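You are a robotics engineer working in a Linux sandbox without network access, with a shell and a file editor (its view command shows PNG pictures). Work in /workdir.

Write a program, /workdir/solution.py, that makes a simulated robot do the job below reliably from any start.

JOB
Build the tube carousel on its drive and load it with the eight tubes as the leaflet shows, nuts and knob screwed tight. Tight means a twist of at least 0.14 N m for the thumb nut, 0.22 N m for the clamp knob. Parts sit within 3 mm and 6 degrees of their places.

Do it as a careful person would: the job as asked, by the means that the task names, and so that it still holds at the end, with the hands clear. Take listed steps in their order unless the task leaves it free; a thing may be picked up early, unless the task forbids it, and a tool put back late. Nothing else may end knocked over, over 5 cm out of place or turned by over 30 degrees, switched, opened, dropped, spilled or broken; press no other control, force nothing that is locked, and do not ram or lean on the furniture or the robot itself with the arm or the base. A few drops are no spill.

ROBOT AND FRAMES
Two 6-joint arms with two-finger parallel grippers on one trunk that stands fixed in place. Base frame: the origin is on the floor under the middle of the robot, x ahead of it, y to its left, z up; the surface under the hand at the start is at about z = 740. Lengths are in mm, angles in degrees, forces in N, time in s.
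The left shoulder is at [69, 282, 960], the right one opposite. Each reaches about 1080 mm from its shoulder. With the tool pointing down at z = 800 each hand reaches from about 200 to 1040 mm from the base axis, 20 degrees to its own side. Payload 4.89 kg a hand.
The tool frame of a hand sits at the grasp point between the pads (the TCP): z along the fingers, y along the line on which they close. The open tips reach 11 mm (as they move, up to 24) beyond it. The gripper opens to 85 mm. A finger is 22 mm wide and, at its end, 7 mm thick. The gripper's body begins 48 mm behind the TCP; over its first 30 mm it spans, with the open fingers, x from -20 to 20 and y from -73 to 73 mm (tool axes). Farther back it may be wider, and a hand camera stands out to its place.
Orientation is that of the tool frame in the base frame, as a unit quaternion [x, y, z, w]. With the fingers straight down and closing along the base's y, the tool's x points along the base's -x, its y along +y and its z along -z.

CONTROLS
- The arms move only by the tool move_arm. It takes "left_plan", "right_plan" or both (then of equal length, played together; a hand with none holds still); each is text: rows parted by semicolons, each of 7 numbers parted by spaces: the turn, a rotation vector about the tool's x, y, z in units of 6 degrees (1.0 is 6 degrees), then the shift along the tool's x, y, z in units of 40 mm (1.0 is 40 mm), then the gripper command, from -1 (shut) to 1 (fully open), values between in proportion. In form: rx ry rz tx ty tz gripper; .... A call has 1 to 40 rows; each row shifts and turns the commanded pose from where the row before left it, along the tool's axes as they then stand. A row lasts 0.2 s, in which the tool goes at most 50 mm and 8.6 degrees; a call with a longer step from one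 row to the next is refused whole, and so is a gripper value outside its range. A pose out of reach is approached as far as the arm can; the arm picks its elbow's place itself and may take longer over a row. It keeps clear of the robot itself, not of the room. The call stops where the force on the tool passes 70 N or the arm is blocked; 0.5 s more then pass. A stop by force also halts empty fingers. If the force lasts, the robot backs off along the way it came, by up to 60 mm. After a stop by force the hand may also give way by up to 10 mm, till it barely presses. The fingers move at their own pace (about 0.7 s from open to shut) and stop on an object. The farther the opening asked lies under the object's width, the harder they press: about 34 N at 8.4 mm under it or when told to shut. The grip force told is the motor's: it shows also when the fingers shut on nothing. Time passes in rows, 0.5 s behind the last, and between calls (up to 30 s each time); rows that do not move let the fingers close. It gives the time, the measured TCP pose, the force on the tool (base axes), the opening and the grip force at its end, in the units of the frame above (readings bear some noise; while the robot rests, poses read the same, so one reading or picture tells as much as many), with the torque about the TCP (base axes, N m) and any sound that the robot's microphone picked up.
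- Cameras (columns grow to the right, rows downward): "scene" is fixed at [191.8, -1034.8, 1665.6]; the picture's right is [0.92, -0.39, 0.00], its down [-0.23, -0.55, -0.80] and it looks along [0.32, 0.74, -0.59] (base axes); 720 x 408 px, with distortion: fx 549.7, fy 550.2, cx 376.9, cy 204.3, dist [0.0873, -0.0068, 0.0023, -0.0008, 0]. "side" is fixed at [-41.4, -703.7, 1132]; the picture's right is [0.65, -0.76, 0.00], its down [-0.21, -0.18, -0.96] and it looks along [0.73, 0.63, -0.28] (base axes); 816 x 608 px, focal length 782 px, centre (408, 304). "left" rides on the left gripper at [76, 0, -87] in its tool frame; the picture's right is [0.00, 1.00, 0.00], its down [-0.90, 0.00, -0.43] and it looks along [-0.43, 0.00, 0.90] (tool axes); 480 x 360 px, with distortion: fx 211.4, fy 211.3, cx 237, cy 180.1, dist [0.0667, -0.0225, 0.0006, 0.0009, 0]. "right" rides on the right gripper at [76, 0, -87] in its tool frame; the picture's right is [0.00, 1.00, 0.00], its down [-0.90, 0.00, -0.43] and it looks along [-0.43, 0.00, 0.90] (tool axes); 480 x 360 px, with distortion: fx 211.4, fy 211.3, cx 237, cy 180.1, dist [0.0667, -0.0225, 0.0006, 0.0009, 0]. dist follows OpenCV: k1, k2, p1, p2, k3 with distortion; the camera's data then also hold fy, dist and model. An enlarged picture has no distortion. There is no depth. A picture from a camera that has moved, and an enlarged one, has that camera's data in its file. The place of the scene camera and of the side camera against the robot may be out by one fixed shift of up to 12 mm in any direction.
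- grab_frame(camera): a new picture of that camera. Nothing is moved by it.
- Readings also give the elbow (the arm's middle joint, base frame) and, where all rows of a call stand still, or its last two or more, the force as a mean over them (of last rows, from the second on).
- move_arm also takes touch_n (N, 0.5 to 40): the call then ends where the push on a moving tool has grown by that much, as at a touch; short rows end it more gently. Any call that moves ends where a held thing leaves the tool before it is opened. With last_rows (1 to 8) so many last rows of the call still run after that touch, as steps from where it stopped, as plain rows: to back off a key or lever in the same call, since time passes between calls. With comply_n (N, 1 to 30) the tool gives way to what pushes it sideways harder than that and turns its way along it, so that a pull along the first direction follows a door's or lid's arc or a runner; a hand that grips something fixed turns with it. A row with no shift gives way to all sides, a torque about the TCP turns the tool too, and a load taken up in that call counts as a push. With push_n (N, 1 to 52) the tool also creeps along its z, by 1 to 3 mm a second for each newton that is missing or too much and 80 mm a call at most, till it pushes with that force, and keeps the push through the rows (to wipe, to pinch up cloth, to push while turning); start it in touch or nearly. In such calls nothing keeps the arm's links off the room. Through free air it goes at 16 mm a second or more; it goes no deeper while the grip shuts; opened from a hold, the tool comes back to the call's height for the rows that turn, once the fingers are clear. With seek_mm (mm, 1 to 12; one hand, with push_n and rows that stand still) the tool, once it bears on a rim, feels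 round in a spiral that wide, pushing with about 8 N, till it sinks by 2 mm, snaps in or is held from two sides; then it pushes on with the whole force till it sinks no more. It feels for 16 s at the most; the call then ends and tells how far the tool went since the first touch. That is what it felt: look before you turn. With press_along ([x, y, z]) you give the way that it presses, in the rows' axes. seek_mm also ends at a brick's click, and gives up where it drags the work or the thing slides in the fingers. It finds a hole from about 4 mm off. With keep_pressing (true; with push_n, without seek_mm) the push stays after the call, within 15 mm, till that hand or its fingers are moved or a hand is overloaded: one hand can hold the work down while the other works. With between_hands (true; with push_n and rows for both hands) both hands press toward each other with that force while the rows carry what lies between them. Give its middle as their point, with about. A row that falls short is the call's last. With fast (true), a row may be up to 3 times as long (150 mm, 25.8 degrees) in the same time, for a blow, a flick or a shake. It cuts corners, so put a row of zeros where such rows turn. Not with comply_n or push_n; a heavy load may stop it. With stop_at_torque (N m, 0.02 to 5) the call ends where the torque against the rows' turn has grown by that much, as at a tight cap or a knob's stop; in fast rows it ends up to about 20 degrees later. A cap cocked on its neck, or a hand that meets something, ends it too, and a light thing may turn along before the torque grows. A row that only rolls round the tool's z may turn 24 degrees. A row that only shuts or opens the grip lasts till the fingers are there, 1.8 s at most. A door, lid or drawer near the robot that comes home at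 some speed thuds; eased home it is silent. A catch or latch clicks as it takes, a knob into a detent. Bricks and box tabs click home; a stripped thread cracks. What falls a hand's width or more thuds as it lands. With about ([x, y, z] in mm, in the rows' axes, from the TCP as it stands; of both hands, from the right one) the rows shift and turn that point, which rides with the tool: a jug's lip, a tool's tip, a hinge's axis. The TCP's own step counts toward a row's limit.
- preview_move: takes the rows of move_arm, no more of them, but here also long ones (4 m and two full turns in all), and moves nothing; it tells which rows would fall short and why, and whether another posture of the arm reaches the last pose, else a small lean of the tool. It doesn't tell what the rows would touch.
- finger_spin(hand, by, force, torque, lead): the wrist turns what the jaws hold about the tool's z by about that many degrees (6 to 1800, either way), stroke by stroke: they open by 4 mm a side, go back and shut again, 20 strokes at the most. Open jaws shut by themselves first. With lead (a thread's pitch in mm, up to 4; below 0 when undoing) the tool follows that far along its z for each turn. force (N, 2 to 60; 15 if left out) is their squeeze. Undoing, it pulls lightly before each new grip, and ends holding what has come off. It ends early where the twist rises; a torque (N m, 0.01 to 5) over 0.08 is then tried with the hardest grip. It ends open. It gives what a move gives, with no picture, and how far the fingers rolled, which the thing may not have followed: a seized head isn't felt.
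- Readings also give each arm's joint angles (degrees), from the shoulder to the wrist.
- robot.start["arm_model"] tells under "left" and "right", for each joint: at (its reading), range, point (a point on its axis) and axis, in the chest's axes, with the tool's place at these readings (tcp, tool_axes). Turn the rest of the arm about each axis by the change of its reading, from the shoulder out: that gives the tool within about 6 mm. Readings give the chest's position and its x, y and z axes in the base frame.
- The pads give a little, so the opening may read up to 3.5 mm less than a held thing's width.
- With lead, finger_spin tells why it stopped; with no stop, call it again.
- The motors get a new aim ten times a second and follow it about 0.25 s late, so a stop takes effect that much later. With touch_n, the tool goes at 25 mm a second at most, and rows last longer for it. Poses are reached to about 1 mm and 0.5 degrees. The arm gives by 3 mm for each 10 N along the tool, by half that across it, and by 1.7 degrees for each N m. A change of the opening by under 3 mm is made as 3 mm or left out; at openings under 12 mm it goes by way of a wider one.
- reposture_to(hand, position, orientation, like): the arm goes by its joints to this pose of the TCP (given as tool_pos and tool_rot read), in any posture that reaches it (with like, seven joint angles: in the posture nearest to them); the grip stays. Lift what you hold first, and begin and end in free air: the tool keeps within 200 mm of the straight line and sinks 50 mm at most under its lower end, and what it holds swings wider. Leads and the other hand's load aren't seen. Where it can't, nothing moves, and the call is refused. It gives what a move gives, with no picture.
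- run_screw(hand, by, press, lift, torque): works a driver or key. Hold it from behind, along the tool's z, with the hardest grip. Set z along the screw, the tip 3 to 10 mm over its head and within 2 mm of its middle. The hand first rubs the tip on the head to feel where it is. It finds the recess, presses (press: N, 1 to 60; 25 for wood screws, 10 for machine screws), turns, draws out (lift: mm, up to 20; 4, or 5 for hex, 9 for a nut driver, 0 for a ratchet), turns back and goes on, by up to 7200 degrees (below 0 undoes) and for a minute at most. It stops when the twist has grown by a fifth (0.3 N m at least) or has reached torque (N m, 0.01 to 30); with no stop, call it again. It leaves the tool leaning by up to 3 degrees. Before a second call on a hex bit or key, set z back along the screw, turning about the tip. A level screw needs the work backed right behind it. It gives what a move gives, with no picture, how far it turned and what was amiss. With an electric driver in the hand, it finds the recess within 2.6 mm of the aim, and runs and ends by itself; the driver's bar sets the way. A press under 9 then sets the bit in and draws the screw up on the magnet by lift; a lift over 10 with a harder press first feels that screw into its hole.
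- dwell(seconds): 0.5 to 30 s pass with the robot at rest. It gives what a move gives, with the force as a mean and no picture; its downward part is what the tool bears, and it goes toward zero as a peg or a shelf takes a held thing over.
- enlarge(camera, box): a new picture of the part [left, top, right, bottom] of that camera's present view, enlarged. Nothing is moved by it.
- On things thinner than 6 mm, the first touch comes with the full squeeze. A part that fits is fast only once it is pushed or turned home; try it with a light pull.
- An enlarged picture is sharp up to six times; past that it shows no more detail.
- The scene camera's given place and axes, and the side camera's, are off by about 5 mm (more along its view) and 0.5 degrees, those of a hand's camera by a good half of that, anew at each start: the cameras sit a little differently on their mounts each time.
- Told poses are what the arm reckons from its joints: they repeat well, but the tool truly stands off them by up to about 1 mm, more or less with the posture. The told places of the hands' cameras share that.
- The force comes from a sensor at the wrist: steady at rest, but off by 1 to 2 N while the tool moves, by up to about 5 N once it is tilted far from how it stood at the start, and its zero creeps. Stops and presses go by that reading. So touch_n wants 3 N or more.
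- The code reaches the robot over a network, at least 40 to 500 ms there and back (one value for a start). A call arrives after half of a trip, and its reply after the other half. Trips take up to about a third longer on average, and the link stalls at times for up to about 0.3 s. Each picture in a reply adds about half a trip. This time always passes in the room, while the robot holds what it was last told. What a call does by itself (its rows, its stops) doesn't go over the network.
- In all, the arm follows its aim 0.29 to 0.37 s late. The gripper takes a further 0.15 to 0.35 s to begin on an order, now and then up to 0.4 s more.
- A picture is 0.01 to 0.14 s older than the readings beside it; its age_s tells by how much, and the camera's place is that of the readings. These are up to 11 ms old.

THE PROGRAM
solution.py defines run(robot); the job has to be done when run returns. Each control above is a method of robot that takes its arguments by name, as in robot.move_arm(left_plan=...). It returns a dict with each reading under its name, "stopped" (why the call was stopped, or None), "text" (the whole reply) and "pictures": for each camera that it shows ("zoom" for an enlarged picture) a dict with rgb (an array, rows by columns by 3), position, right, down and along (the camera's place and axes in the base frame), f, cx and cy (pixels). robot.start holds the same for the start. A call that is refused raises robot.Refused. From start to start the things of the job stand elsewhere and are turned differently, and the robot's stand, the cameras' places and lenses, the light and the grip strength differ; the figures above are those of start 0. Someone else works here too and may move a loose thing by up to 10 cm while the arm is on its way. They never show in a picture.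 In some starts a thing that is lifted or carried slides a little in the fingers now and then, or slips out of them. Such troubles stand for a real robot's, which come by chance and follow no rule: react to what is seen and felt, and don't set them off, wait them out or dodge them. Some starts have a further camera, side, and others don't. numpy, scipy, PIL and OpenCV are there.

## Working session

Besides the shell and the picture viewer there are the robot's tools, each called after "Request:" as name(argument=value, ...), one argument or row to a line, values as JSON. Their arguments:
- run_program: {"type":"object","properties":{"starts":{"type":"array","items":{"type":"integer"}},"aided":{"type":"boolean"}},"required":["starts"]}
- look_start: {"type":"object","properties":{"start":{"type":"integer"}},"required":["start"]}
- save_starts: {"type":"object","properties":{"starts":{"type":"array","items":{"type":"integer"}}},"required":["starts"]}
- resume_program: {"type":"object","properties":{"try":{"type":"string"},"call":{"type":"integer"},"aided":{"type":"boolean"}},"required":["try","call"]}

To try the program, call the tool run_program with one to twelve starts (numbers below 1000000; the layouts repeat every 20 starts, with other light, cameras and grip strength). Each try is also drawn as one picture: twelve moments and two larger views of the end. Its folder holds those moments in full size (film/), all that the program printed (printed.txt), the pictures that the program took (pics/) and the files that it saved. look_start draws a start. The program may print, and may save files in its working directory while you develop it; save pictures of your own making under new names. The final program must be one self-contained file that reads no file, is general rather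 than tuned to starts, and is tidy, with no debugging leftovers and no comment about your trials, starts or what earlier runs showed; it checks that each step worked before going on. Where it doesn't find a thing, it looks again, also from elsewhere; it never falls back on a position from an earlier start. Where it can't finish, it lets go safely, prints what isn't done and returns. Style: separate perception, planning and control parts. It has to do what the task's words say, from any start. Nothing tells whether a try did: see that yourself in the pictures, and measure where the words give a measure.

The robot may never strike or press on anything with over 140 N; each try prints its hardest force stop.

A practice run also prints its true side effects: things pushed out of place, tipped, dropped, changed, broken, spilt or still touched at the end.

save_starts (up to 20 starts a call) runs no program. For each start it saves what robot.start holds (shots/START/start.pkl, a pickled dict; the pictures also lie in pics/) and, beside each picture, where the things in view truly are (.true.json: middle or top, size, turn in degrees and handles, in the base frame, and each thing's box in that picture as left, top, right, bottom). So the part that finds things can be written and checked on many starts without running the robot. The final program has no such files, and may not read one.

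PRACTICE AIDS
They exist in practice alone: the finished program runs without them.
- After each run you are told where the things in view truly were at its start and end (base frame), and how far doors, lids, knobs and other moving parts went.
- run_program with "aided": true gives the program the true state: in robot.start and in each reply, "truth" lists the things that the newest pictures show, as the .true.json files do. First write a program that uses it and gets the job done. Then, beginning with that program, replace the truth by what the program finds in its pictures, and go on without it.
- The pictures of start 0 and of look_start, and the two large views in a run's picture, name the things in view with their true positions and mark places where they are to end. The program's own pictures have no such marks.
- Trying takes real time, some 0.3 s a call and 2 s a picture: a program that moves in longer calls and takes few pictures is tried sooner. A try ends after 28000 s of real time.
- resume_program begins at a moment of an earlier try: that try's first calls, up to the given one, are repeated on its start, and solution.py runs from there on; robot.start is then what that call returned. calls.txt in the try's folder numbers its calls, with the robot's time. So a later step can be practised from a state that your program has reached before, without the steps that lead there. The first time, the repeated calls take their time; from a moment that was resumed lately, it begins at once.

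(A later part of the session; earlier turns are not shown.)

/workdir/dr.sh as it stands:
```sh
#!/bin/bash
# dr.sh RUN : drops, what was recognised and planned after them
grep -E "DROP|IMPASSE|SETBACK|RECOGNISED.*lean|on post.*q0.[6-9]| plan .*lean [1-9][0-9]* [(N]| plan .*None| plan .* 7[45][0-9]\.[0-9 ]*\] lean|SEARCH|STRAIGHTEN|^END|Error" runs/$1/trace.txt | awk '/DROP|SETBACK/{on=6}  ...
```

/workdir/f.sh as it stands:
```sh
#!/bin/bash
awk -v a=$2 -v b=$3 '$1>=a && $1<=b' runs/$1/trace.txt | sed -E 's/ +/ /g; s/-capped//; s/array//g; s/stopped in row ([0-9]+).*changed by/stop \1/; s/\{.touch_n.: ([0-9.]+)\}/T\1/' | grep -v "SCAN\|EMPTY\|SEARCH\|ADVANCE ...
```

```bash
cd /workdir && cat src/10_edges.py
```

```text
# ======================================================================================
# PERCEPTION: pictures, and fitting outlines of known shape to their edges
# ======================================================================================

ANY = np.zeros(3)                       # colour changes expected when stepping outward over an edge
BRIGHTER = unit([1, 1, 1])
DARKER = -BRIGHTER


class View:
    """An undistorted picture from a hand camera, balanced so that the table is a grey of brightness 1,
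    with the solids that may hide what is looked for."""

    def __init__(self, picture, tool, mount, white, solids=()):
        self.rgb = np.asarray(picture["rgb"])
        self.f = float(picture["f"])
        self.centre = np.array([picture["cx"], picture["cy"]], float) - 0.5
        self.tool, self.camera, self.solids = tool, tool @ mount, solids
        self.balanced = np.minimum(self.rgb / np.asarray(white, float), 255 / max(white)).astype(np.float32)
        self.prepare()

    def prepare(self):
        self.size = np.array(self.balanced.shape[1::-1])
        self.smooth = cv2.GaussianBlur(self.balanced, (0, 0), 0.9)
        self.grad = [cv2.Sobel(self.smooth, cv2.CV_32F, *d, ksize=3) / 8 for d in ((1, 0), (0, 1))]
        power = (self.grad[0] ** 2 + self.grad[1] ** 2).sum(2)
        self.noise = max(float(np.sqrt(np.median(power))), 0.003)

    def coarser(self, pixel_size, point):
        """The same view with pixels that measure at least so much at the point."""
        view, scale = copy(self), min(float(self.pixel_size(point)) / pixel_size, 1.0)
        view.f, view.centre = self.f * scale, (self.centre + 0.5) * scale - 0.5
        view.balanced = cv2.resize(self.balanced, None, fx=scale, fy=scale, interpolation=cv2.INTER_AREA)
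        view.prepare()
        return view

    def project(self, points):
        q = self.camera.local(points)
        return q[..., :2] / np.maximum(q[..., 2:], 1.0) * self.f + self.centre

    def pixel_size(self, points):
        return np.maximum(self.camera.local(points)[..., 2], 1.0) / self.f

    def on_level(self, pixels, z):
        q = (np.asarray(pixels, float) - self.centre) / self.f
        ray = np.concatenate([q, np.ones_like(q[..., :1])], -1) @ self.camera.R.T
        return self.camera.p + ray * (z - self.camera.p[2]) / np.minimum(ray[..., 2:], -1e-3)

    def shows(self, pixels):
        return np.all((pixels >= 3) & (pixels <= self.size - 4), -1)

    def sees(self, points):
        seen = self.shows(self.project(points))
        for solid in self.solids:
            seen &= ~solid.blocks(self.camera.p, points)
        return seen

    def has_bare_backdrop(self, pixels):
        """Which of the pixels show, as far as is known, the table or another surface that things can lie on."""
        ends = self.on_level(pixels, TABLE)
        nearest = {False: np.ones(len(ends)), True: np.ones(len(ends))}
        for solid in self.solids:
            entry = (solid if solid.bears else solid.grown(2.5)).entry(self.camera.p, ends)
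            nearest[solid.bears] = np.minimum(nearest[solid.bears], entry)
        return nearest[True] <= nearest[False]

    @staticmethod
    def sample(image, pixels):
        flat = np.asarray(pixels, np.float32).reshape(-1, 2)
        padded = np.zeros((-(-len(flat) // 1024) * 1024, 2), np.float32)
        padded[:len(flat)] = flat
        values = cv2.remap(image, padded.reshape(-1, 1024, 2), None, cv2.INTER_LINEAR,
                           borderMode=cv2.BORDER_REPLICATE)
        return values.reshape(len(padded), -1)[:len(flat)].reshape(np.shape(pixels)[:-1] + image.shape[2:])


class Outline:
    """Points on a model's edges, each with its outward and its running direction and its colour change."""

    def __init__(self, points, outward, along, change):
        self.points = np.asarray(points, float)
        self.outward, self.along, self.change = (
            np.broadcast_to(np.asarray(v, float), self.points.shape) for v in (outward, along, change))

    def placed(self, pose):
        return Outline(pose.apply(self.points), self.outward @ pose.R.T, self.along @ pose.R.T, self.change)

    def only(self, keep):
        return Outline(self.points[keep], self.outward[keep], self.along[keep], self.change[keep])


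def joined(*outlines):
    return Outline(*(np.concatenate([getattr(o, name) for o in outlines])
                     for name in ("points", "outward", "along", "change")))


def circle(centre, radius, change=ANY, count=24):
    angles = 360 * (np.arange(count) + 0.5) / count
    return Outline(centre + radius * heading(angles), heading(angles), heading(angles + 90), change)


def line(start, end, outward, change=ANY, count=12):
    share = (np.arange(count)[:, None] + 0.5) / count
    start, end = np.asarray(start, float), np.asarray(end, float)
    return Outline(start + share * (end - start), outward, unit(end - start), change)


def polygon(corners, change=ANY, count=12):
    corners = np.asarray(corners, float)
    return joined(*(line(a, b, unit((a + b) / 2 - corners.mean(0)), change, count)
                    for a, b in zip(corners, np.roll(corners, 1, 0))))


def rims(eye, centre, radius, near, far, change=ANY, count=24):
    """A circle whose side facing the point eye lies at the level near, and the rest at the level far."""
    rim = circle(at_height(centre, 0), radius, change, count)
    rim.points[:, 2] = np.where(((eye - rim.points) * rim.outward).sum(1) > 0, near, far)
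    return rim


def flanks(eye, centre, radius, low, high, change=ANY, count=8):
    """The two lines that bound an upright cylinder as it is seen from the point eye."""
    spread = np.degrees(np.arccos(min(radius / max(flat_distance(eye, centre), 1e-6), 1.0)))
    sides = [heading(bearing(eye - at_height(centre, 0)) + s * spread) for s in (-1, 1)]
    return joined(*(line(at_height(centre, low) + radius * s, at_height(centre, high) + radius * s, s, change,
                         count) for s in sides))


def near_rim(eye, centre, radius, level, near=True, change=ANY, count=40):
    """The part of an upright cylinder's rim that lies on the side facing the point eye, or else the rest."""
    rim = circle(at_height(centre, level), radius, change, count)
    return rim.only((((eye - rim.points) * rim.outward).sum(1) > 0) == near)


def silhouette(eye, radius, low, high, change=ANY, centre=(0, 0), count=40):
    """All that bounds an upright cylinder as it is seen from the point eye."""
    arcs = [near_rim(eye, centre, radius, level, not face_seen, change, count)
            for level, face_seen in ((low, eye[2] < low), (high, eye[2] > high))]
    seen_length = (high - low) * flat_distance(eye, centre) / np.linalg.norm(eye - at_height(centre, high))
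    points = int(min(seen_length / (6.3 * radius), 0.4) * count)
    return joined(*arcs, flanks(eye, centre, radius, low, high, change, points))


def barrel(eye, radius, low, high, change=ANY, count=40):
    """An upright cylinder's silhouette, and the edge between its side and the end face that shows."""
    return joined(silhouette(eye, radius, low, high, change, count=count),
                  *(near_rim(eye, (0, 0), radius - 0.2, level, count=count // 2)
                    for level, face_seen in ((low, eye[2] < low), (high, eye[2] > high)) if face_seen))


def image_normals(view, outline):
    """Pixels of the outline, and the unit normals there that point outward in the picture."""
    pixels = view.project(outline.points)
    run = unit(view.project(outline.points + 0.1 * outline.along) - pixels)
    normal = np.stack([run[:, 1], -run[:, 0]], 1)
    out = view.project(outline.points + 0.1 * outline.outward) - pixels
    return pixels, normal * np.where((normal * out).sum(1) < 0, -1, 1)[:, None]


def edge_slopes(view, pixels, normal, change):
    """The expected colour change across and along edges at these pixels; where none is expected any counts."""
    gx, gy = (view.sample(g, pixels) for g in view.grad)
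    nx, ny = normal[..., :1], normal[..., 1:]
    across, lengthwise = gx * nx + gy * ny, gx * ny - gy * nx
    expected = np.any(change != 0, -1)
    return (np.where(expected, (across * change).sum(-1), np.linalg.norm(across, axis=-1)),
            np.where(expected, np.abs((lengthwise * change).sum(-1)), np.linalg.norm(lengthwise, axis=-1)))


def agreement(view, outline, shifts):
    """For each shift of the outline, about how many of its points have an edge running along them."""
    _, normal = image_normals(view, outline)
    pixels = view.project(outline.points + shifts[:, None])
    across, lengthwise = edge_slopes(view, pixels, normal, outline.change)
    power = across ** 2 + lengthwise ** 2 + (4 * view.noise) ** 2
    return (view.shows(pixels) * (across * np.abs(across) - lengthwise ** 2) / power).sum(1)


def find_edges(view, outline, reach):
    """For each point the pixel of the best edge within reach (mm), its normal, and whether there is one."""
    pixels, normal = image_normals(view, outline)
    span = np.maximum(reach / view.pixel_size(outline.points), 2.0)
    ticks = np.linspace(-1, 1, 33)
    probes = pixels[:, None] + (span[:, None] * ticks)[..., None] * normal[:, None]
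    response, lengthwise = edge_slopes(view, probes, normal[:, None], outline.change[:, None])
    mid = response[:, 1:-1]
    peak = (mid >= response[:, :-2]) & (mid > response[:, 2:]) & (mid > 2 * view.noise)
    peak &= lengthwise[:, 1:-1] < 0.7 * mid
    merit = peak * np.sqrt(np.maximum(mid, 0)) * np.exp(-ticks[1:-1] ** 2)
    rows, best = np.arange(len(pixels)), merit.argmax(1) + 1
    before, at, after = (response[rows, best + k] for k in (-1, 0, 1))
    vertex = np.clip(0.5 * (before - after) / np.minimum(before - 2 * at + after, -1e-9), -1, 1)
    found = pixels + normal * (span * (ticks[best] + vertex * (ticks[1] - ticks[0])))[:, None]
    return found, normal, (merit.max(1) > 0) & view.shows(found)


def fit_edges(view, outline, place, firmness, reaches):
    """Adjusts parameters, each tied to zero by its firmness, until the outline at place(parameters) lies on
    the picture's edges. Returns the pose and the share of the outline that has an edge right there."""
    params, tie = np.zeros(len(firmness)), np.diag(np.square(firmness) + 1e-6)
    for reach in reaches:
        placed = outline.placed(place(params))
        found, normal, valid = find_edges(view, placed, reach)
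        if valid.sum() < 10:
            return place(params), 0.0
        scale = view.pixel_size(placed.points)

        def misses(p):
            return (scale * ((view.project(place(p).apply(outline.points)) - found) * normal).sum(1))[valid]

        miss = misses(params)
        slope = np.stack([(misses(params + 0.01 * e) - miss) / 0.01 for e in np.eye(len(params))], 1)
        step = np.zeros(len(params))
        for width in reach * np.array([1, 0.6, 0.4, 0.3, 0.3]):
            weight = 1 / (1 + ((miss + slope @ step) / width) ** 2) ** 2
            step = -np.linalg.solve(slope.T @ (weight[:, None] * slope) + tie,
                                    slope.T @ (weight * miss) + tie @ params)
        params = params + step
    on_edge = np.abs(misses(params)) < 0.3 + 0.6 * scale[valid]
    return place(params), on_edge.sum() / len(valid)
```

```bash
cd /workdir && cat src/20_shapes.py
```

```text
# ======================================================================================
# PERCEPTION: how the things look, and where they are
# ======================================================================================

COLOURS = {                             # ranges of hue and of saturation, change toward a grey background
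    "red": ((-18, 10), (0.40, 1), unit([-2, 1, 1])),
    "orange": ((10, 30), (0.42, 1), unit([-1, 0, 1])),
    "brass": ((31, 68), (0.22, 1), unit([-2, -1, 3])),
    "cream": ((26, 66), (0.13, 0.42), ANY),
    "teal": ((165, 208), (0.28, 1), unit([2, -1, -1])),
    "blue": ((208, 242), (0.32, 1), unit([2, 1, -3])),
}
TUBE_PROFILE = ((9.15, 84.3, 99.6), (8.0, 0.5, 78.3))
PROFILES = {                            # radius and levels of a round part's coloured body, and of what is below it
    RING: ((21.9, 0.6, 11.8),), SPACER: ((9.0, 0.5, 39.6),), NUT: ((10.6, 4.2, 14.0), (6.9, 0.1, 4.0)),
    KNOB: ((19.5, 9.6, 22.0), (14.0, 0.3, 8.0)), BLUE_TUBE: TUBE_PROFILE, CREAM_TUBE: TUBE_PROFILE}
BORES = {RING: (9.0, 9.0), SPACER: (4.0, 4.0), NUT: (3.7, 3.3), KNOB: (4.5, 0.0)}       # below and above


def table_colour(rgb):
    """The table's colour in a picture whose upper middle shows little else."""
    rows, columns = rgb.shape[:2]
    return np.median(rgb[rows // 9:rows // 2, columns // 4:3 * columns // 4].reshape(-1, 3), 0)


def has_colour(rgb, colour):
    """Which of these balanced pixels (rows by columns by 3) are of the colour."""
    hue, saturation, value = np.moveaxis(cv2.cvtColor(rgb, cv2.COLOR_RGB2HSV), -1, 0)
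    if colour in ("black", "grey"):
        return (saturation < 0.3) & ((value < 0.62) == (colour == "black"))
    (low, high), (least, most), _ = COLOURS[colour]
    return ((hue - low) % 360 <= high - low) & (least < saturation) & (saturation <= most) & (value > 0.25)


def part_shape(kind):
    """The function that gives a part's outline as seen from a point, both in the part's frame."""
    def round_part(eye):
        body, *below = PROFILES[kind]
        pieces = [barrel(eye, *body, COLOURS[kind.colour][2]), *(barrel(eye, *b, count=32) for b in below)]
        for bore, level in zip(BORES.get(kind, ()), (0, kind.height)):
            if bore:
                pieces.append(circle(level * Z, bore, ANY, 14))
        outline = joined(*pieces)
        hidden = [cylinder(*piece).grown(-0.45).blocks(eye, outline.points) for piece in PROFILES[kind]]
        return outline.only(~np.any(hidden, 0))

    def lower_disc(eye):
        return joined(rims(eye, (0, 0), 90, 0.5, 7.7, BRIGHTER, 72), circle(48 * Z, 15.6, DARKER, 32),
                      polygon(at_height((0, 0), 48) + 8.84 * heading([45, 135, 225, 315]), BRIGHTER, 5),
                      *(circle(p + 8 * Z, 9.5, ANY, 14) for p in POCKETS),
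                      *(flanks(eye, s, 3, 53, 62, DARKER, 5) for s in STUDS))

    def upper_disc(eye):
        return joined(rims(eye, (0, 0), 90, 0.3, 3.7, ANY, 72), circle(22 * Z, 15.7), circle(22 * Z, 4.6),
                      *(rims(eye, p, 8.5, 0, 3, ANY, 18) for p in POCKETS),
                      *(rims(eye, s, 3.7, 0, 3, ANY, 8) for s in STUDS))

    return {LOWER_DISC: lower_disc, UPPER_DISC: upper_disc}.get(kind, round_part)


def disc_rim(eye):
    return circle(0 * Z, 90, ANY, 48)


def drive_shape(eye):
    return joined(rims(eye, (0, 0), 55.5, 26, 30, COLOURS["teal"][2], 48),
                  polygon([(-70, -75, 7), (70, -75, 7), (70, 75, 7), (-70, 75, 7)]),
                  polygon([(-103, 0, 9), (-66.6, 14, 9), (-66.6, -14, 9)], COLOURS["brass"][2]))


def screw_shape(eye):
    return joined(circle(0 * Z, 2.0, BRIGHTER), circle(0 * Z, 4.1))


def rack_shape(eye):
    return joined(polygon([(-44, -98, 35), (44, -98, 35), (44, 98, 35), (-44, 98, 35)]),
                  *(silhouette(eye, 9.15, 86, 104, ANY, p, 14) for p in RACK_PLACES))


def leaflet_shape(eye):
    return polygon([(0, -210, 0), (303, -210, 0), (303, 210, 0), (0, 210, 0)], DARKER, 40).placed(LEAFLET_SHEET)


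@dataclass
class Sighting:
    pose: Pose
    quality: float          # the share of its visible outline that lies on edges
    visible: float          # the share of its outline that is in sight
    points: int = 0         # how many points of the outline are in sight

    def holds(self, quality, visible=0.5):
        return self.quality >= quality and self.visible >= visible

    @property
    def evidence(self):
        return (self.quality - 0.4) * self.points


def best_guesses(view, shape, guesses, reach, directions=(X, Y)):
    """Each guess shifted, within reach along the directions, to where the shape agrees best; the best first."""
    step = max(1.2 * float(view.pixel_size(guesses[0].p)), 0.4, reach / 24)
    ticks = step * np.arange(-np.ceil(reach / step), np.ceil(reach / step) + 1)
    shifts = np.stack(np.meshgrid(*[ticks] * len(directions)), -1).reshape(-1, len(directions)) @ directions
    outlines = (shape(guess.local(view.camera.p)).placed(guess) for guess in guesses)
    scores = np.array([agreement(view, outline, shifts) for outline in outlines])
    return [guesses[i].shifted(shifts[scores[i].argmax()]) for i in np.argsort(-scores.max(1))]


def refine(view, shape, guess, firmness, frame=None, reach=2.0):
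    """Fits the shape from a guess. firmness maps the free ones among the shifts (0 to 2) and the turns
    (3 to 5) of the frame, by default an upright one at the guess, to how firmly each is tied to the guess."""
    frame = frame or Pose(guess.p)
    in_frame, free = frame.inverse() @ guess, np.eye(6)[list(firmness)]
    outline = shape(guess.local(view.camera.p))
    visible = view.sees(guess.apply(outline.points))
    if visible.sum() < 10:
        return Sighting(guess, 0.0, visible.mean())
    finest = max(0.5, 1.5 * float(view.pixel_size(guess.p)))
    pose, quality = fit_edges(view, outline.only(visible), lambda p: frame.nudged(p @ free) @ in_frame,
                              list(firmness.values()), np.geomspace(max(reach, finest), finest, 5))
    return Sighting(pose, quality, visible.mean(), visible.sum())


def locate(view, shape, guess, reach, turns=None):
    """Finds the shape within reach of the guess at the same level; with turns, also turned by any of them."""
    guesses = [Pose(guess.p, turn(Z, angle) @ guess.R) for angle in ((0,) if turns is None else turns)]
    rough = best_guesses(view, shape, guesses, reach)[0]
    return refine(view, shape, rough, {0: 0, 1: 0} if turns is None else {0: 0, 1: 0, 5: 0})


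def locate_leaning(view, kind, guesses, reach):
    """Finds a round part that lies or leans much as one of the guesses does, and on the same ground."""
    shape, body, sightings = part_shape(kind), kind.solids[0].pose.p, []
    coarse = view.coarser(1.4 if kind in TUBES else 0.9, guesses[0].p)
    for pose in best_guesses(coarse, shape, guesses, reach)[:10]:
        ground = pose.p[2] - kind.depth(pose.R)
        for near in (3.0, 1.5, 1.0):
            sighting = refine(view, shape, pose, {0: 0, 1: 0, 2: 2, 3: 0.03, 4: 0.03, 5: 0.03},
                              Pose(pose.apply(body)), near)
            axes, ray = sighting.pose.R, sighting.pose.apply(body) - view.camera.p
            if abs(axes[2, 2]) < 0.12:
                axes = leaning(bearing(axes[:, 2]), 90)
            level = ground + kind.depth(axes) + axes[2] @ body
            pose = Pose(view.camera.p + ray * (level - view.camera.p[2]) / ray[2] - axes @ body, axes)
        sightings.append(replace(sighting, pose=pose))
    return max(sightings, key=lambda sighting: sighting.evidence)


def locate_leaning_disc(view, kind, spot, reach):
    """Finds a disc that rests with one edge on the table, within reach of the spot: first its rim, then the rest."""
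    shape, sightings = part_shape(kind), []
    leans = [turn(heading(toward), lean) for lean in range(6, 55, 6) for toward in np.arange(0, 360, 360 / lean)]
    guesses = [Pose(at_height(spot, TABLE + kind.depth(axes)), axes) for axes in leans]
    for pose in best_guesses(view.coarser(max(reach / 30, 2.5), guesses[0].p), disc_rim, guesses, reach)[:12]:
        pose = refine(view, disc_rim, pose, {0: 0, 1: 0, 2: 0.2, 3: 0.1, 4: 0.1}, reach=8).pose
        spins = [pose @ Pose(R=turn(Z, spin)) for spin in np.arange(0, kind.period, 3.0)]
        pose = best_guesses(view.coarser(1.2, pose.p), shape, spins, 4)[0]
        for near in (4.0, 2.0):
            sighting = refine(view, shape, pose, dict.fromkeys(range(6), 0.02), reach=near)
            pose = sighting.pose
        sightings.append(sighting)
    return max(sightings, key=lambda sighting: sighting.evidence)


def track(view, part, reach):
    """Finds a part within reach of where it was, lying much as it did."""
    kind, pivot = part.kind, Pose(part.body)
    if kind.period or not 12 < part.lean < 168:
        return locate(view, part_shape(kind), part.pose, reach, (-6, -3, 0, 3, 6) if kind.period else None)
    guesses = [upright(pivot.p, angle) @ pivot.inverse() @ part.pose for angle in (-8, 0, 8)]
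    return locate_leaning(view, kind, guesses, reach)


def locate_on_post(view, kind, lowest, span):
    """Finds an upright part that sits about at the pose lowest, or up to span above it."""
    shape = part_shape(kind)
    turns = (-4, -2, 0, 2, 4) if kind.period else (0,)
    guesses = [Pose(lowest.p + rise * Z, turn(Z, angle) @ lowest.R)
               for rise in np.arange(0, span + 2, 3) for angle in turns]
    rough = best_guesses(view, shape, guesses, 1.5)[0]
    return refine(view, shape, rough, {0: 0.5, 1: 0.5, 2: 0.02, 5: 0.05})


def locate_in_grip(view, kind, guess):
    """Finds a held part. It may have slid straight down; only if that doesn't explain the picture has it
    also shifted sideways or swung about the line on which the pads close."""
    shape = part_shape(kind)
    rough = best_guesses(view, shape, [guess.shifted(-7 * Z)], 13, [Z])[0]
    slid = refine(view, shape, rough, {0: 2, 1: 2, 2: 0.02, 5: 0.05}, reach=3)
    if slid.quality > 0.45:
        return slid
    grip = Pose(guess.apply(kind.grip_level * Z), view.tool.R)
    swings = [grip.nudged([0, 0, 0, 0, angle, 0]) @ grip.inverse() @ guess for angle in range(-18, 19, 3)]
    rough = best_guesses(view.coarser(0.6, grip.p), shape, swings, 7, view.tool.R.T[::2])[0]
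    swung = refine(view, shape, rough, {0: 0.25, 1: 1, 2: 0.15, 3: 0.5, 4: 0.1, 5: 0.15}, grip, reach=3)
    return swung if swung.quality > slid.quality + 0.2 else slid


def colour_share(view, kind, pose):
    """The share of a part's body that shows its colour."""
    if kind.period:
        rings = [(radius, kind.floor) for radius in (45, 70)]
    else:
        radius, low, high = PROFILES[kind][0]
        rings = [(0.72 * radius, level) for level in (low + 2, high - 1)]
    points = pose.apply(np.concatenate([circle(level * Z, radius, count=12).points for radius, level in rings]))
    colours = view.sample(view.smooth, view.project(points))
    glare = (kind.colour == "brass") & (colours[:, 0] > 0.97 * view.smooth.max()) & (colours[:, 0] > 1.25)
    matches = (has_colour(colours[None], kind.colour)[0] | glare)[view.sees(points)]
    return matches.mean() if len(matches) else 0.0


def blobs(view, colour, level, least_area):
    """Where patches of the colour that belong to nothing known would be if they lay at this level; the
    largest first (areas in mm2)."""
    mask = has_colour(view.smooth, colour)
    mask[mask] = view.has_bare_backdrop(np.argwhere(mask)[:, ::-1])
    _, _, stats, centres = cv2.connectedComponentsWithStats(mask.astype(np.uint8))
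    points = view.on_level(centres[1:], level)
    areas = stats[1:, cv2.CC_STAT_AREA] * view.pixel_size(points) ** 2
    return [points[i] for i in np.argsort(-areas)
            if areas[i] > least_area and flat_distance(points[i], view.camera.p) < 600]


def disc_spots(view):
    """Where on the table the rim of a disc may show, the likeliest first."""
    pixels = np.stack(np.meshgrid(*(np.arange(20, n - 20, 1.5) for n in view.size)), -1).reshape(-1, 2)
    centres = view.on_level(pixels, TABLE + 3)
    centres = centres[view.sees(centres)]
    middle = view.on_level(view.centre, TABLE + 3)
    scores = agreement(view, circle(middle, 90, ANY, 36), centres - middle) / 36
    spots = []
    while len(spots) < 3 and scores.max(initial=0) > 0.25:
        spots.append(centres[scores.argmax()])
        scores[np.linalg.norm(centres - spots[-1], axis=1) < 90] = 0
    return [spot for spot in spots if refine(view, disc_rim, Pose(spot), {0: 0, 1: 0}, reach=4).holds(0.35)]


def candidates(view, kinds, fallen):
    """Groups of kinds that look alike from afar, each with the places in line with which one of them may be.
    A part of the kind fallen may have been dropped."""
    discs = [kind for kind in kinds if kind.period]
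    if discs:
        yield discs, disc_spots(view)
    if fallen in discs:
        yield [fallen], [locate_leaning_disc(view, fallen, view.tool.p, 150).pose.p]
    for colour in dict.fromkeys(kind.colour for kind in kinds if not kind.period):
        yield [kind for kind in STEPS if kind.colour == colour], blobs(view, colour, TABLE + 10, 50)


def attitudes(kind):
    """A spread of axes, other than upright ones, in which a round part may come to rest."""
    pitches = (90, 72, 108, 54) if kind in TUBES else np.arange(22.5, 91 if kind.reversible else 180, 22.5)
    girth = 2 * np.pi * max(kind.radius, kind.height / 2)
    return [leaning(yaw, pitch) for pitch in pitches
            for yaw in np.linspace(0, 360, int(girth * np.sin(np.radians(pitch)) / 3.4), endpoint=False)]


def resting_poses(view, kind, spot, attitudes):
    """The poses in which a round part rests on something with the middle of its body in line with the spot."""
    pixel, poses = view.project(spot), []
    grounds = [(None, TABLE)] + [(solid, solid.top) for solid in view.solids if solid.bears]
    for axes in attitudes:
        body = axes @ kind.solids[0].pose.p
        rise = kind.depth(axes) + body[2]
        for ground, level in grounds:
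            point = view.on_level(pixel, level + rise)
            if (ground is None or ground.distance(at_height(point, level)) < 2) and view.sees(point[None])[0]:
                poses.append(Pose(point - body, axes))
    return poses


def is_part(view, kind, sighting):
    return sighting.holds(0.35, 0.3) and colour_share(view, kind, sighting.pose) > 0.5


def sightings_near(view, spot, kind):
    """The ways in which a part of the kind fits what shows in line with the spot."""
    shape = part_shape(kind)
    if kind.period:
        found = [locate(view, shape, Pose(at_height(spot, TABLE)), 6, np.arange(0, kind.period, 3.0))]
    else:
        level = [turn(Y, pitch) for pitch in ((0, 180) if kind.thread else (0,))]
        found = [locate(view, shape, pose, 12) for pose in resting_poses(view, kind, spot, level)]
    if any(sighting.holds(0.75) for sighting in found):
        return found
    if kind.period:
        tilted = locate_leaning_disc(view, kind, spot, 30)
    else:
        guesses = resting_poses(view, kind, spot, attitudes(kind))
        tilted = guesses and locate_leaning(view, kind, guesses, 5)
    if tilted and abs(tilted.pose.axis[2]) < (0.998 if kind.period else 0.97):
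        found.append(replace(tilted, quality=tilted.quality - 0.08))
    return found


def recognise(view, spot, kinds):
    """The part, of one of these kinds, that shows in line with the spot, or None."""
    if not kinds[0].period:
        patches = [p for p in blobs(view, kinds[0].colour, spot[2], 50) if flat_distance(p, spot) < 25]
        spot = patches[0] if patches else spot
    found = [(sighting.evidence, Part(kind, sighting.pose))
             for kind in kinds for sighting in sightings_near(view, spot, kind)
             if is_part(view, kind, sighting) and sighting.holds(0.35 if kind.period else 0.45, 0.6)]
    return max(found, key=lambda entry: entry[0])[1] if found else None


def find_drive(view):
    sightings = [locate(view, drive_shape, Pose(at_height(p, TABLE)), 12, np.arange(0, 360, 6.0))
                 for p in blobs(view, "teal", TABLE + 28, 3000)[:3]]
    return max(sightings, key=lambda s: s.quality * s.visible, default=None)


def find_rack(view):
    guesses = [Pose(at_height(p - place, TABLE)) for p in blobs(view, "blue", TABLE + 95, 120)[:6]
               for place in RACK_PLACES]
    if not guesses:
        return None
    return locate(view, rack_shape, best_guesses(view, rack_shape, guesses, 8)[0], 3, np.arange(-6, 7, 2.0))


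def find_leaflet(view, drive):
    """The leaflet stands behind the drive and faces the robot."""
    guesses = [upright(drive.p + (170, y, 0), yaw) for y in (-280, -180, -80) for yaw in np.arange(-12, 13, 1.5)]
    rough = best_guesses(view, leaflet_shape, guesses, 70)[0]
    return refine(view, leaflet_shape, rough, {0: 0, 1: 0, 5: 0}, reach=6)


def calibrate(screws, drive):
    """The camera's place on the tool and the drive's pose that best explain where the drive's screws showed.

    screws lists, for each sighting, the view, the screw's number and where the view seemed to show it.
    """
    nominal = screws[0][0].tool.inverse() @ screws[0][0].camera

    def unpack(p):
        return nominal.nudged(p[:6]), drive.nudged([p[6], p[7], 0, 0, 0, p[8]])

    def misses(p):
        mount, pose = unpack(p)
        errors = []
        for view, number, point in screws:
            seen, expected = view.camera.local(point), (view.tool @ mount).local(pose.apply(SCREWS[number]))
            errors.append(expected[:2] - seen[:2] * expected[2] / seen[2])
        return np.concatenate([*errors, 0.2 * p[:6] / (2, 2, 2, 0.25, 0.25, 0.25)])

    result = least_squares(misses, np.zeros(9), loss="soft_l1", f_scale=0.3)
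    return (*unpack(result.x), float(np.median(np.abs(result.fun[:-6]))))
```

```bash
cd /workdir && ./dr.sh 019_start10 | head -50; ./f.sh 019_start10 205 262 190; cat ov.py tr.py
```

```text
96 139 DROP lower disc [616. 46. 912.] row 11
103 146 RECOGNISED black [619. 119. 743.] ('lower disc', ([618, 117 , 784]), 'lean 11')
104 146 plan lower disc [617 112 756] lean 11 ('left', 'tilt 11>0', ([ 0., 0., 45.]), 'cost 34', (), ([32, 32]), ([613, -10, 788. ]), 'lean -0') 0s
111 181 DROP lower disc [616. 63. 900.] row 7
118 188 RECOGNISED black [631. 112. 757.] ('lower disc', ([631 , 117, 784]), 'lean 11')
118 188 plan lower disc [630 112 756] lean 11 ('left', 'tilt 11>0', ([ 0., 0., 45.]), 'cost 34', (), ([32, 32]), ([613, -10, 788. ]), 'lean -0') 0s
125 219 DROP lower disc [624. 62. 900.] row 7
132 226 RECOGNISED black [630. 117. 743.] ('lower disc', ([622, 120, 784]), 'lean 11')
133 226 plan lower disc [621 115 756] lean 11 ('left', 'tilt 11>0', ([ 0., 0., 45.]), 'cost 33', (), ([32, 32]), ([613, -10, 788. ]), 'lean -0') 0s
214 413 DROP upper disc [612. -40. 913.] row 14
235 467 RECOGNISED grey [598. -89. 743.] ('upper disc', ([ 601, -114, 803]), 'lean 36')
297 574 plan upper disc [ 602 -106 793] lean 36 ('right', 'tilt 36>0', ([ 0., 0., 45.]), 'cost 8', (False,), ([32, 32]), ([ 553, -250, 740. ]), 'lean -0') 0s
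301 587 SETBACK the fingers met something on their way to the upper disc
375 695 plan upper disc [ 602 -107 793] lean 36 ('right', 'tilt 36>0', ([ 0., 0., 45.]), 'cost 8', (False,), ([32, 32]), ([ 553, -250, 740. ]), 'lean -0') 0s
379 708 SETBACK the fingers met something on their way to the upper disc
454 816 plan upper disc [ 602 -107 793] lean 36 ('right', 'tilt 36>0', ([ 0., 0., 45.]), 'cost 8', (False,), ([32, 32]), ([ 553, -250, 740. ]), 'lean -0') 0s
458 828 SETBACK the fingers met something on their way to the upper disc
532 935 plan upper disc [ 602 -106 793] lean 36 ('right', 'tilt 36>0', ([ 0., 0., 45.]), 'cost 8', (False,), ([32, 32]), ([ 553, -250, 740. ]), 'lean -0') 0s
536 948 SETBACK the fingers met something on their way to the upper disc
612 1057 plan upper disc [ 602 -106 793] lean 36 ('right', 'tilt 36>0', ([ 0., 0., 45.]), 'cost 8', (False,), ([32, 32]), ([ 553, -250, 740. ]), 'lean -0') 0s
616 1069 SETBACK the fingers met something on their way to the upper disc
638 1098 RECOGNISED brass [552. -10. 750.] ('thumb nut', ([540, -7, 751]), 'lean 121')
638 1098 plan upper disc [ 602 -106 793] lean 36 ('right', 'tilt 36>0', ([ 0., 0., 45.]), 'cost 8', (False,), ([32, 32]), ([ 553, -250, 740. ]), 'lean -0') 0s
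642 1112 SETBACK the fingers met something on their way to the upper disc
647 1118 plan upper disc [ 603 -106 793] lean 36 ('right', 'tilt 36>0', ([ 0., 0., 45.]), 'cost 8', (False,), ([32, 32]), ([ 553, -250, 740. ]), 'lean -0') 0s
650 1127 SETBACK the fingers met something on their way to the upper disc
655 1134 plan upper disc [ 603 -106 793] lean 36 ('right', 'tilt 36>0', ([ 0., 0., 45.]), 'cost 8', (False,), ([32, 32]), ([ 553, -250, 740. ]), 'lean -0') 0s
658 1142 SETBACK the fingers met something on their way to the upper disc
663 1149 plan upper disc [ 603 -106 793] lean 36 ('right', 'tilt 36>0', ([ 0., 0., 45.]), 'cost 8', (False,), ([32, 32]), ([ 553, -250, 740. ]), 'lean -0') 0s
666 1158 SETBACK the fingers met something on their way to the upper disc
671 1165 plan upper disc [ 603 -105 793] lean 36 ('right', 'tilt 36>0', ([ 0., 0., 45.]), 'cost 8', (False,), ([32, 32]), ([ 553, -250, 740. ]), 'lean -0') 0s
674 1174 SETBACK the fingers met something on their way to the upper disc
679 1181 plan upper disc [ 603 -106 793] lean 36 ('right', 'tilt 36>0', ([ 0., 0., 45.]), 'cost 8', (False,), ([32, 32]), ([ 553, -250, 740. ]), 'lean -0') 0s
682 1189 SETBACK the fingers met something on their way to the upper disc
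687 1196 plan upper disc [ 603 -106 793] lean 36 ('right', 'tilt 36>0', ([ 0., 0., 45.]), 'cost 8', (False,), ([32, 32]), ([ 553, -250, 740. ]), 'lean -0') 0s
690 1205 SETBACK the fingers met something on their way to the upper disc
695 1212 plan upper disc [ 603 -106 793] lean 36 ('right', 'tilt 36>0', ([ 0., 0., 45.]), 'cost 8', (False,), ([32, 32]), ([ 553, -250, 740. ]), 'lean -0') 0s
698 1221 SETBACK the fingers met something on their way to the upper disc
703 1228 plan upper disc [ 603 -106 793] lean 36 ('right', 'tilt 36>0', ([ 0., 0., 45.]), 'cost 8', (False,), ([32, 32]), ([ 553, -250, 740. ]), 'lean -0') 0s
706 1236 SETBACK the fingers met something on their way to the upper disc
711 1244 plan upper disc [ 603 -106 793] lean 36 ('right', 'tilt 36>0', ([ 0., 0., 45.]), 'cost 8', (False,), ([32, 32]), ([ 553, -250, 740. ]), 'lean -0') 0s
714 1252 SETBACK the fingers met something on their way to the upper disc
719 1259 plan upper disc [ 604 -106 793] lean 36 ('right', 'tilt 36>0', ([ 0., 0., 45.]), 'cost 8', (False,), ([32, 32]), ([ 553, -250, 740. ]), 'lean -0') 0s
722 1267 SETBACK the fingers met something on their way to the upper disc
727 1274 plan upper disc [ 604 -106 793] lean 36 ('right', 'tilt 36>0', ([ 0., 0., 45.]), 'cost 8', (False,), ([32, 32]), ([ 553, -250, 740. ]), 'lean -0') 0s
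730 1282 SETBACK the fingers met something on their way to the upper disc
735 1289 plan upper disc [ 604 -106 793] lean 36 ('right', 'tilt 36>0', ([ 0., 0., 45.]), 'cost 8', (False,), ([32, 32]), ([ 553, -250, 740. ]), 'lean -0') 0s
738 1298 SETBACK the fingers met something on their way to the upper disc
743 1305 plan upper disc [ 604 -106 793] lean 36 ('right', 'tilt 36>0', ([ 0., 0., 45.]), 'cost 8', (False,), ([32, 32]), ([ 553, -250, 740. ]), 'lean -0') 0s
746 1313 SETBACK the fingers met something on their way to the upper disc
205 388 locate lower disc [613.97 -10.9 788. ] moved [-0.19 -0.03] yaw 0.03 q0.72 v0.79 col 0.94
206 388 on post spacer [-1.08 -0.74 2.05] yaw 0.06 q0.92 v0.92 col 1.00
206 388 plan thumb nut [442.88 -32.82 740. ] lean 0 ('right', 'tilt 0>0', ([ 0., 0., 45.]), 'cost 26', (), ([21.5, 21.5]), ([578.63, -46.28, 846. ]), 'lean -0') 1.9s
206 388 plan thumb nut [ 671.77 -125.04 740. ] lean 0 ('right', 'tilt 15>15', ([ 0., 0., 45.]), 'cost 53', (), ([21.5, 21.5]), ([649.34, -46.24, 846. ]), 'lean -0') 4.5s
206 388 plan upper disc [ 594.58 -271.15 740. ] lean 0 ('right', 'tilt 0>0', ([ 0., 0., 45.]), 'cost 31', (), ([32, 32]), ([613.97, -10.9 , 836. ]), 'lean -0') 0.2s
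207 398 move l 12 [400.4, 330.1, 1059.7] q6 -7.5 tilt 0 F [-0.1, -0.5, 0.1] w 85.1 0.1 
207 398 PICK 
208 400 move r 10 [593.0, -272.4, 814.4] q6 1.6 tilt 0 F [-0.5, -0.5, 0.9] w 44.0 0.0 
209 400 locate upper disc [ 594.91 -271.02 740. ] moved [0.33 0.12] yaw -0.73 q0.80 v0.90 col 1.00
209 400 locate upper disc [ 594.9 -271.03 740. ] moved [0.33 0.12] yaw -0.74 q0.80 v0.90 col 1.00
210 405 move r 12 T8.0 [594.1, -270.8, 770.6] q6 2.4 tilt 0 F [0.2, -0.4, 1.1] w 44.0 0.0 
211 406 move r 1 [593.9, -270.8, 770.6] q6 2.5 tilt 0 F [0.6, -0.6, 1.0] w 31.8 38.9 
212 406 locate upper disc [ 594.97 -270.18 740. ] moved [0.06 0.84] yaw -0.71 q0.73 v0.67 col 0.95
213 408 move r 5 T25 [593.8, -270.7, 793.2] q6 2.5 tilt 0 F [-0.1, -0.7, -2.9] w 31.8 38.9 
213 408 PUT [613.97 -10.9 836. ]
214 413 move r 17 [612.9, -11.5, 943.6] q6 25.6 tilt 0 F [-0.2, -1.0, 0.3] w 38.5 0.0 
214 413 DROP upper disc [612. -40. 913.] row 14
215 414 dwel r 1 {'seconds': 1.0} [613.0, -11.8, 943.7] q6 25.5 tilt 0 F [0.1, -0.7, 0.0] w 38.5 0.1 
215 414 SETBACK the upper disc was dropped
215 414 REGROUP
216 416 move r 1 [613.0, -11.8, 943.7] q6 25.5 tilt 0 F [-0.3, -1.1, 0.2] w 44.4 0.1 
217 418 move r 8 T20 [613.4, -12.7, 980.2] q6 25.5 tilt 0 F [0.0, -0.5, 0.2] w 44.4 0.1 
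218 420 move r 3 [613.4, -12.7, 980.2] q6 25.5 tilt 0 F [-0.1, -0.5, 0.2] w 85.1 0.0 
219 420 locate lower disc [615.49 -9.63 788. ] moved [1.52 1.28] yaw 2.30 q0.70 v0.96 col 0.68
221 420 locate thumb nut [ 673.77 -120.24 740. ] moved [2. 4.8] yaw 0.00 q0.00 v1.00 col 0.00
222 420 on post upper disc [ 0.23 -1.17 -1.43] yaw 4.52 q0.20 v0.89 col 0.33
222 420 leaning upper disc [614.66 -8.99 787.34] lean 4.7 az -159 q0.79 v0.32 col 0.00 9.0s
223 420 locate upper disc [612.79 -10.86 740. ] moved [-1.87 -1.87] yaw 57.00 q0.00 v0.01 col 0.00
223 420 leaning upper disc [617.99 7.45 770.87] lean 18.9 az 122 q0.33 v0.28 col 0.00 2.9s
223 420 RECOGNISED grey [615. -9. 787.] None
224 436 move r 5 [613.2, -12.8, 1080.5] q6 25.0 tilt 0 F [0.1, -0.4, 0.1] w 85.1 0.0 
226 436 on post upper disc [2.3 0.41 7.96] yaw 1.02 q0.20 v0.93 col 0.38
226 436 leaning upper disc [613.82 -6.6 785.4 ] lean 9.8 az 157 q0.57 v0.44 col 0.20 8.4s
227 436 locate upper disc [620.28 -12.14 740. ] moved [ 6.46 -5.54] yaw 18.00 q0.00 v0.00 col 0.00
227 436 leaning upper disc [617.34 5.64 772.54] lean 21.4 az 111 q0.43 v0.12 col 0.67 3.4s
227 436 RECOGNISED grey [614. -7. 785.] None
228 451 move r 4 [673.2, -41.8, 1079.8] q6 20.8 tilt 0 F [-0.5, -0.6, 0.0] w 85.1 0.1 
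230 451 on post upper disc [ 0.75 0.23 -4.08] yaw 2.10 q0.19 v0.92 col 0.29
230 451 leaning upper disc [616.2 -11.35 795.13] lean 2.9 az -42 q0.63 v0.37 col 0.32 9.3s
231 451 locate upper disc [622.31 -7.28 740. ] moved [6.11 4.07] yaw 21.00 q0.00 v0.00 col 0.00
231 451 leaning upper disc [603.52 1.24 783.95] lean 21.8 az 140 q0.33 v0.10 col 0.38 3.2s
231 451 RECOGNISED grey [616. -11. 795.] None
232 467 move r 8 [612.0, -291.2, 1081.0] q6 -0.1 tilt 0 F [-0.2, -0.7, 0.3] w 85.1 0.0 
234 467 on post upper disc [-0.34 -0.18 11.33] yaw 2.32 q0.12 v0.76 col 0.67
235 467 locate upper disc [603.11 -90.57 740. ] moved [ 4.63 -1.08] yaw 39.29 q0.21 v0.66 col 1.00
235 467 leaning upper disc [ 602.23 -106.62 793.26] lean 36.1 az -95 q0.83 v0.98 col 1.00 3.1s
235 467 RECOGNISED grey [598. -89. 743.] ('upper disc', ([ 601.57, -114.24, 803.76]), 'lean 36')
235 467 leaning upper disc [ 696.04 -167.8 820.69] lean 55.8 az 8 q0.39 v1.00 col 0.92 8.4s
236 467 locate upper disc [ 698.38 -168.27 740. ] moved [ 2.34 -0.47] yaw 64.23 q0.06 v0.46 col 1.00
236 467 leaning upper disc [ 705.9 -135.58 812.42] lean 56.7 az -2 q0.43 v0.95 col 0.88 3.3s
236 467 RECOGNISED grey [ 696. -168. 821.] None
237 487 move r 8 [372.0, -291.9, 1080.4] q6 -1.1 tilt 0 F [0.2, -0.6, 0.9] w 85.1 0.0 
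239 490 move r 12 [783.2, -341.1, 1080.4] q6 -4.5 tilt 0 F [-0.2, -0.4, 0.3] w 85.1 0.2 
241 493 move r 11 [512.0, -610.3, 1079.8] q6 -38.4 tilt 0 F [0.0, -0.6, 0.5] w 85.1 0.0 
243 496 move r 8 [398.4, -380.9, 1060.2] q6 -16.8 tilt 0 F [0.4, -0.5, 0.6] w 85.1 0.0 
244 497 move l 4 [373.8, 290.3, 1079.8] q6 -1.1 tilt 0 F [0.2, 0.0, 0.2] w 85.1 0.0 
246 500 move l 8 [613.9, 310.0, 1079.9] q6 -2.5 tilt 0 F [-0.5, -0.2, -0.4] w 85.1 0.0 
248 500 RECOGNISED brass [531. -10. 750.] None
249 504 move l 12 [283.1, 50.3, 1079.4] q6 40.9 tilt 0 F [0.3, 0.3, -0.3] w 85.1 0.0 
251 506 move l 8 [514.2, 18.8, 1079.7] q6 28.4 tilt 0 F [0.1, 0.2, -0.1] w 85.1 0.1 
253 506 locate thumb nut [512.26 -6.99 810. ] moved [-11.37 0.04] yaw 180.00 q0.23 v1.00 col 0.38
253 506 RECOGNISED brass [536. -11. 750.] None
254 510 move l 11 [783.0, 320.5, 1079.0] q6 -2.5 tilt 0 F [0.3, 0.0, 0.0] w 85.1 0.0 
256 514 move l 11 [784.8, 319.0, 1079.9] q6 67.4 tilt 0 F [0.0, 0.0, -0.2] w 85.1 0.0 
258 516 move l 6 [613.4, 309.5, 1080.9] q6 67.4 tilt 0 F [0.3, 0.0, 0.3] w 85.1 0.1 
260 518 move l 9 [512.3, 20.4, 1080.2] q6 98.5 tilt 0 F [0.1, 0.3, 0.2] w 85.1 0.1 
262 521 move l 9 [374.2, 289.7, 1080.3] q6 69.3 tilt 0 F [0.5, -0.3, 0.2] w 85.1 0.1 
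import sys,pickle,cv2,numpy as np
# ov.py run_start out cols scale call[:tag-substring] ...   (call = overlay; 'p123' = raw picture of call 123)
def load(run): return pickle.load(open(f'/workdir/runs/{run}/rec.pkl','rb'))
def calls(log): return [None]+[e for e in log if e[0]!='overlay']
if __name__=='__main__':
    run,out,cols,scale=sys.argv[1],sys.argv[2],int(sys.argv[3]),float(sys.argv[4]); ims=[]; cache={}
    for a in sys.argv[5:]:
        if '_start' in a: run=a; continue
        if run not in cache: cache[run]=load(run)[1]
        log=cache[run]
        if a[0]=='p':
            e=calls(log)[int(a[1:])]
            for c,p in e[2]['pictures'].items():
                im=cv2.imdecode(p['jpg'],1)[:,:,::-1].copy(); cv2.putText(im,a,(4,14),0,.5,(0,255,255),1); ims.append(im)
        else:
            n,_,tag=a.partition(':')
            ims+=[cv2.imdecode(e[2],1) for e in log if e[0]=='overlay' and e[1][0]==int(n) and tag in e[1][1]]
    ims=[cv2.resize(im,(int(480*scale),int(360*scale)),interpolation=cv2.INTER_AREA) for im in ims]
    while len(ims)%cols: ims.append(np.zeros_like(ims[0]))
    cv2.imwrite('/workdir/view/'+out+'.png',np.vstack([np.hstack(ims[i:i+cols]) for i in range(0,len(ims),cols)]))
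import sys,pickle
# tr.py RUN a b word : truth of things with that word in calls a..b
log=pickle.load(open(f'/workdir/runs/{sys.argv[1]}/rec.pkl','rb'))[1]; C=[None]+[e for e in log if e[0]!='overlay']; last=None
for n in range(int(sys.argv[2]),int(sys.argv[3])+1):
    T=[([round(x) for x in t['centre']],[round(x) for x in t['foot_top_z']]) for t in C[n][2].get('truth') or [] if sys.argv[4] in t['name'] and (len(sys.argv)<6 or t['centre'][2]<float(sys.argv[5]))]
    if T and T!=last: print(n,C[n][2].get('clock'),T)
    last=T or last
```

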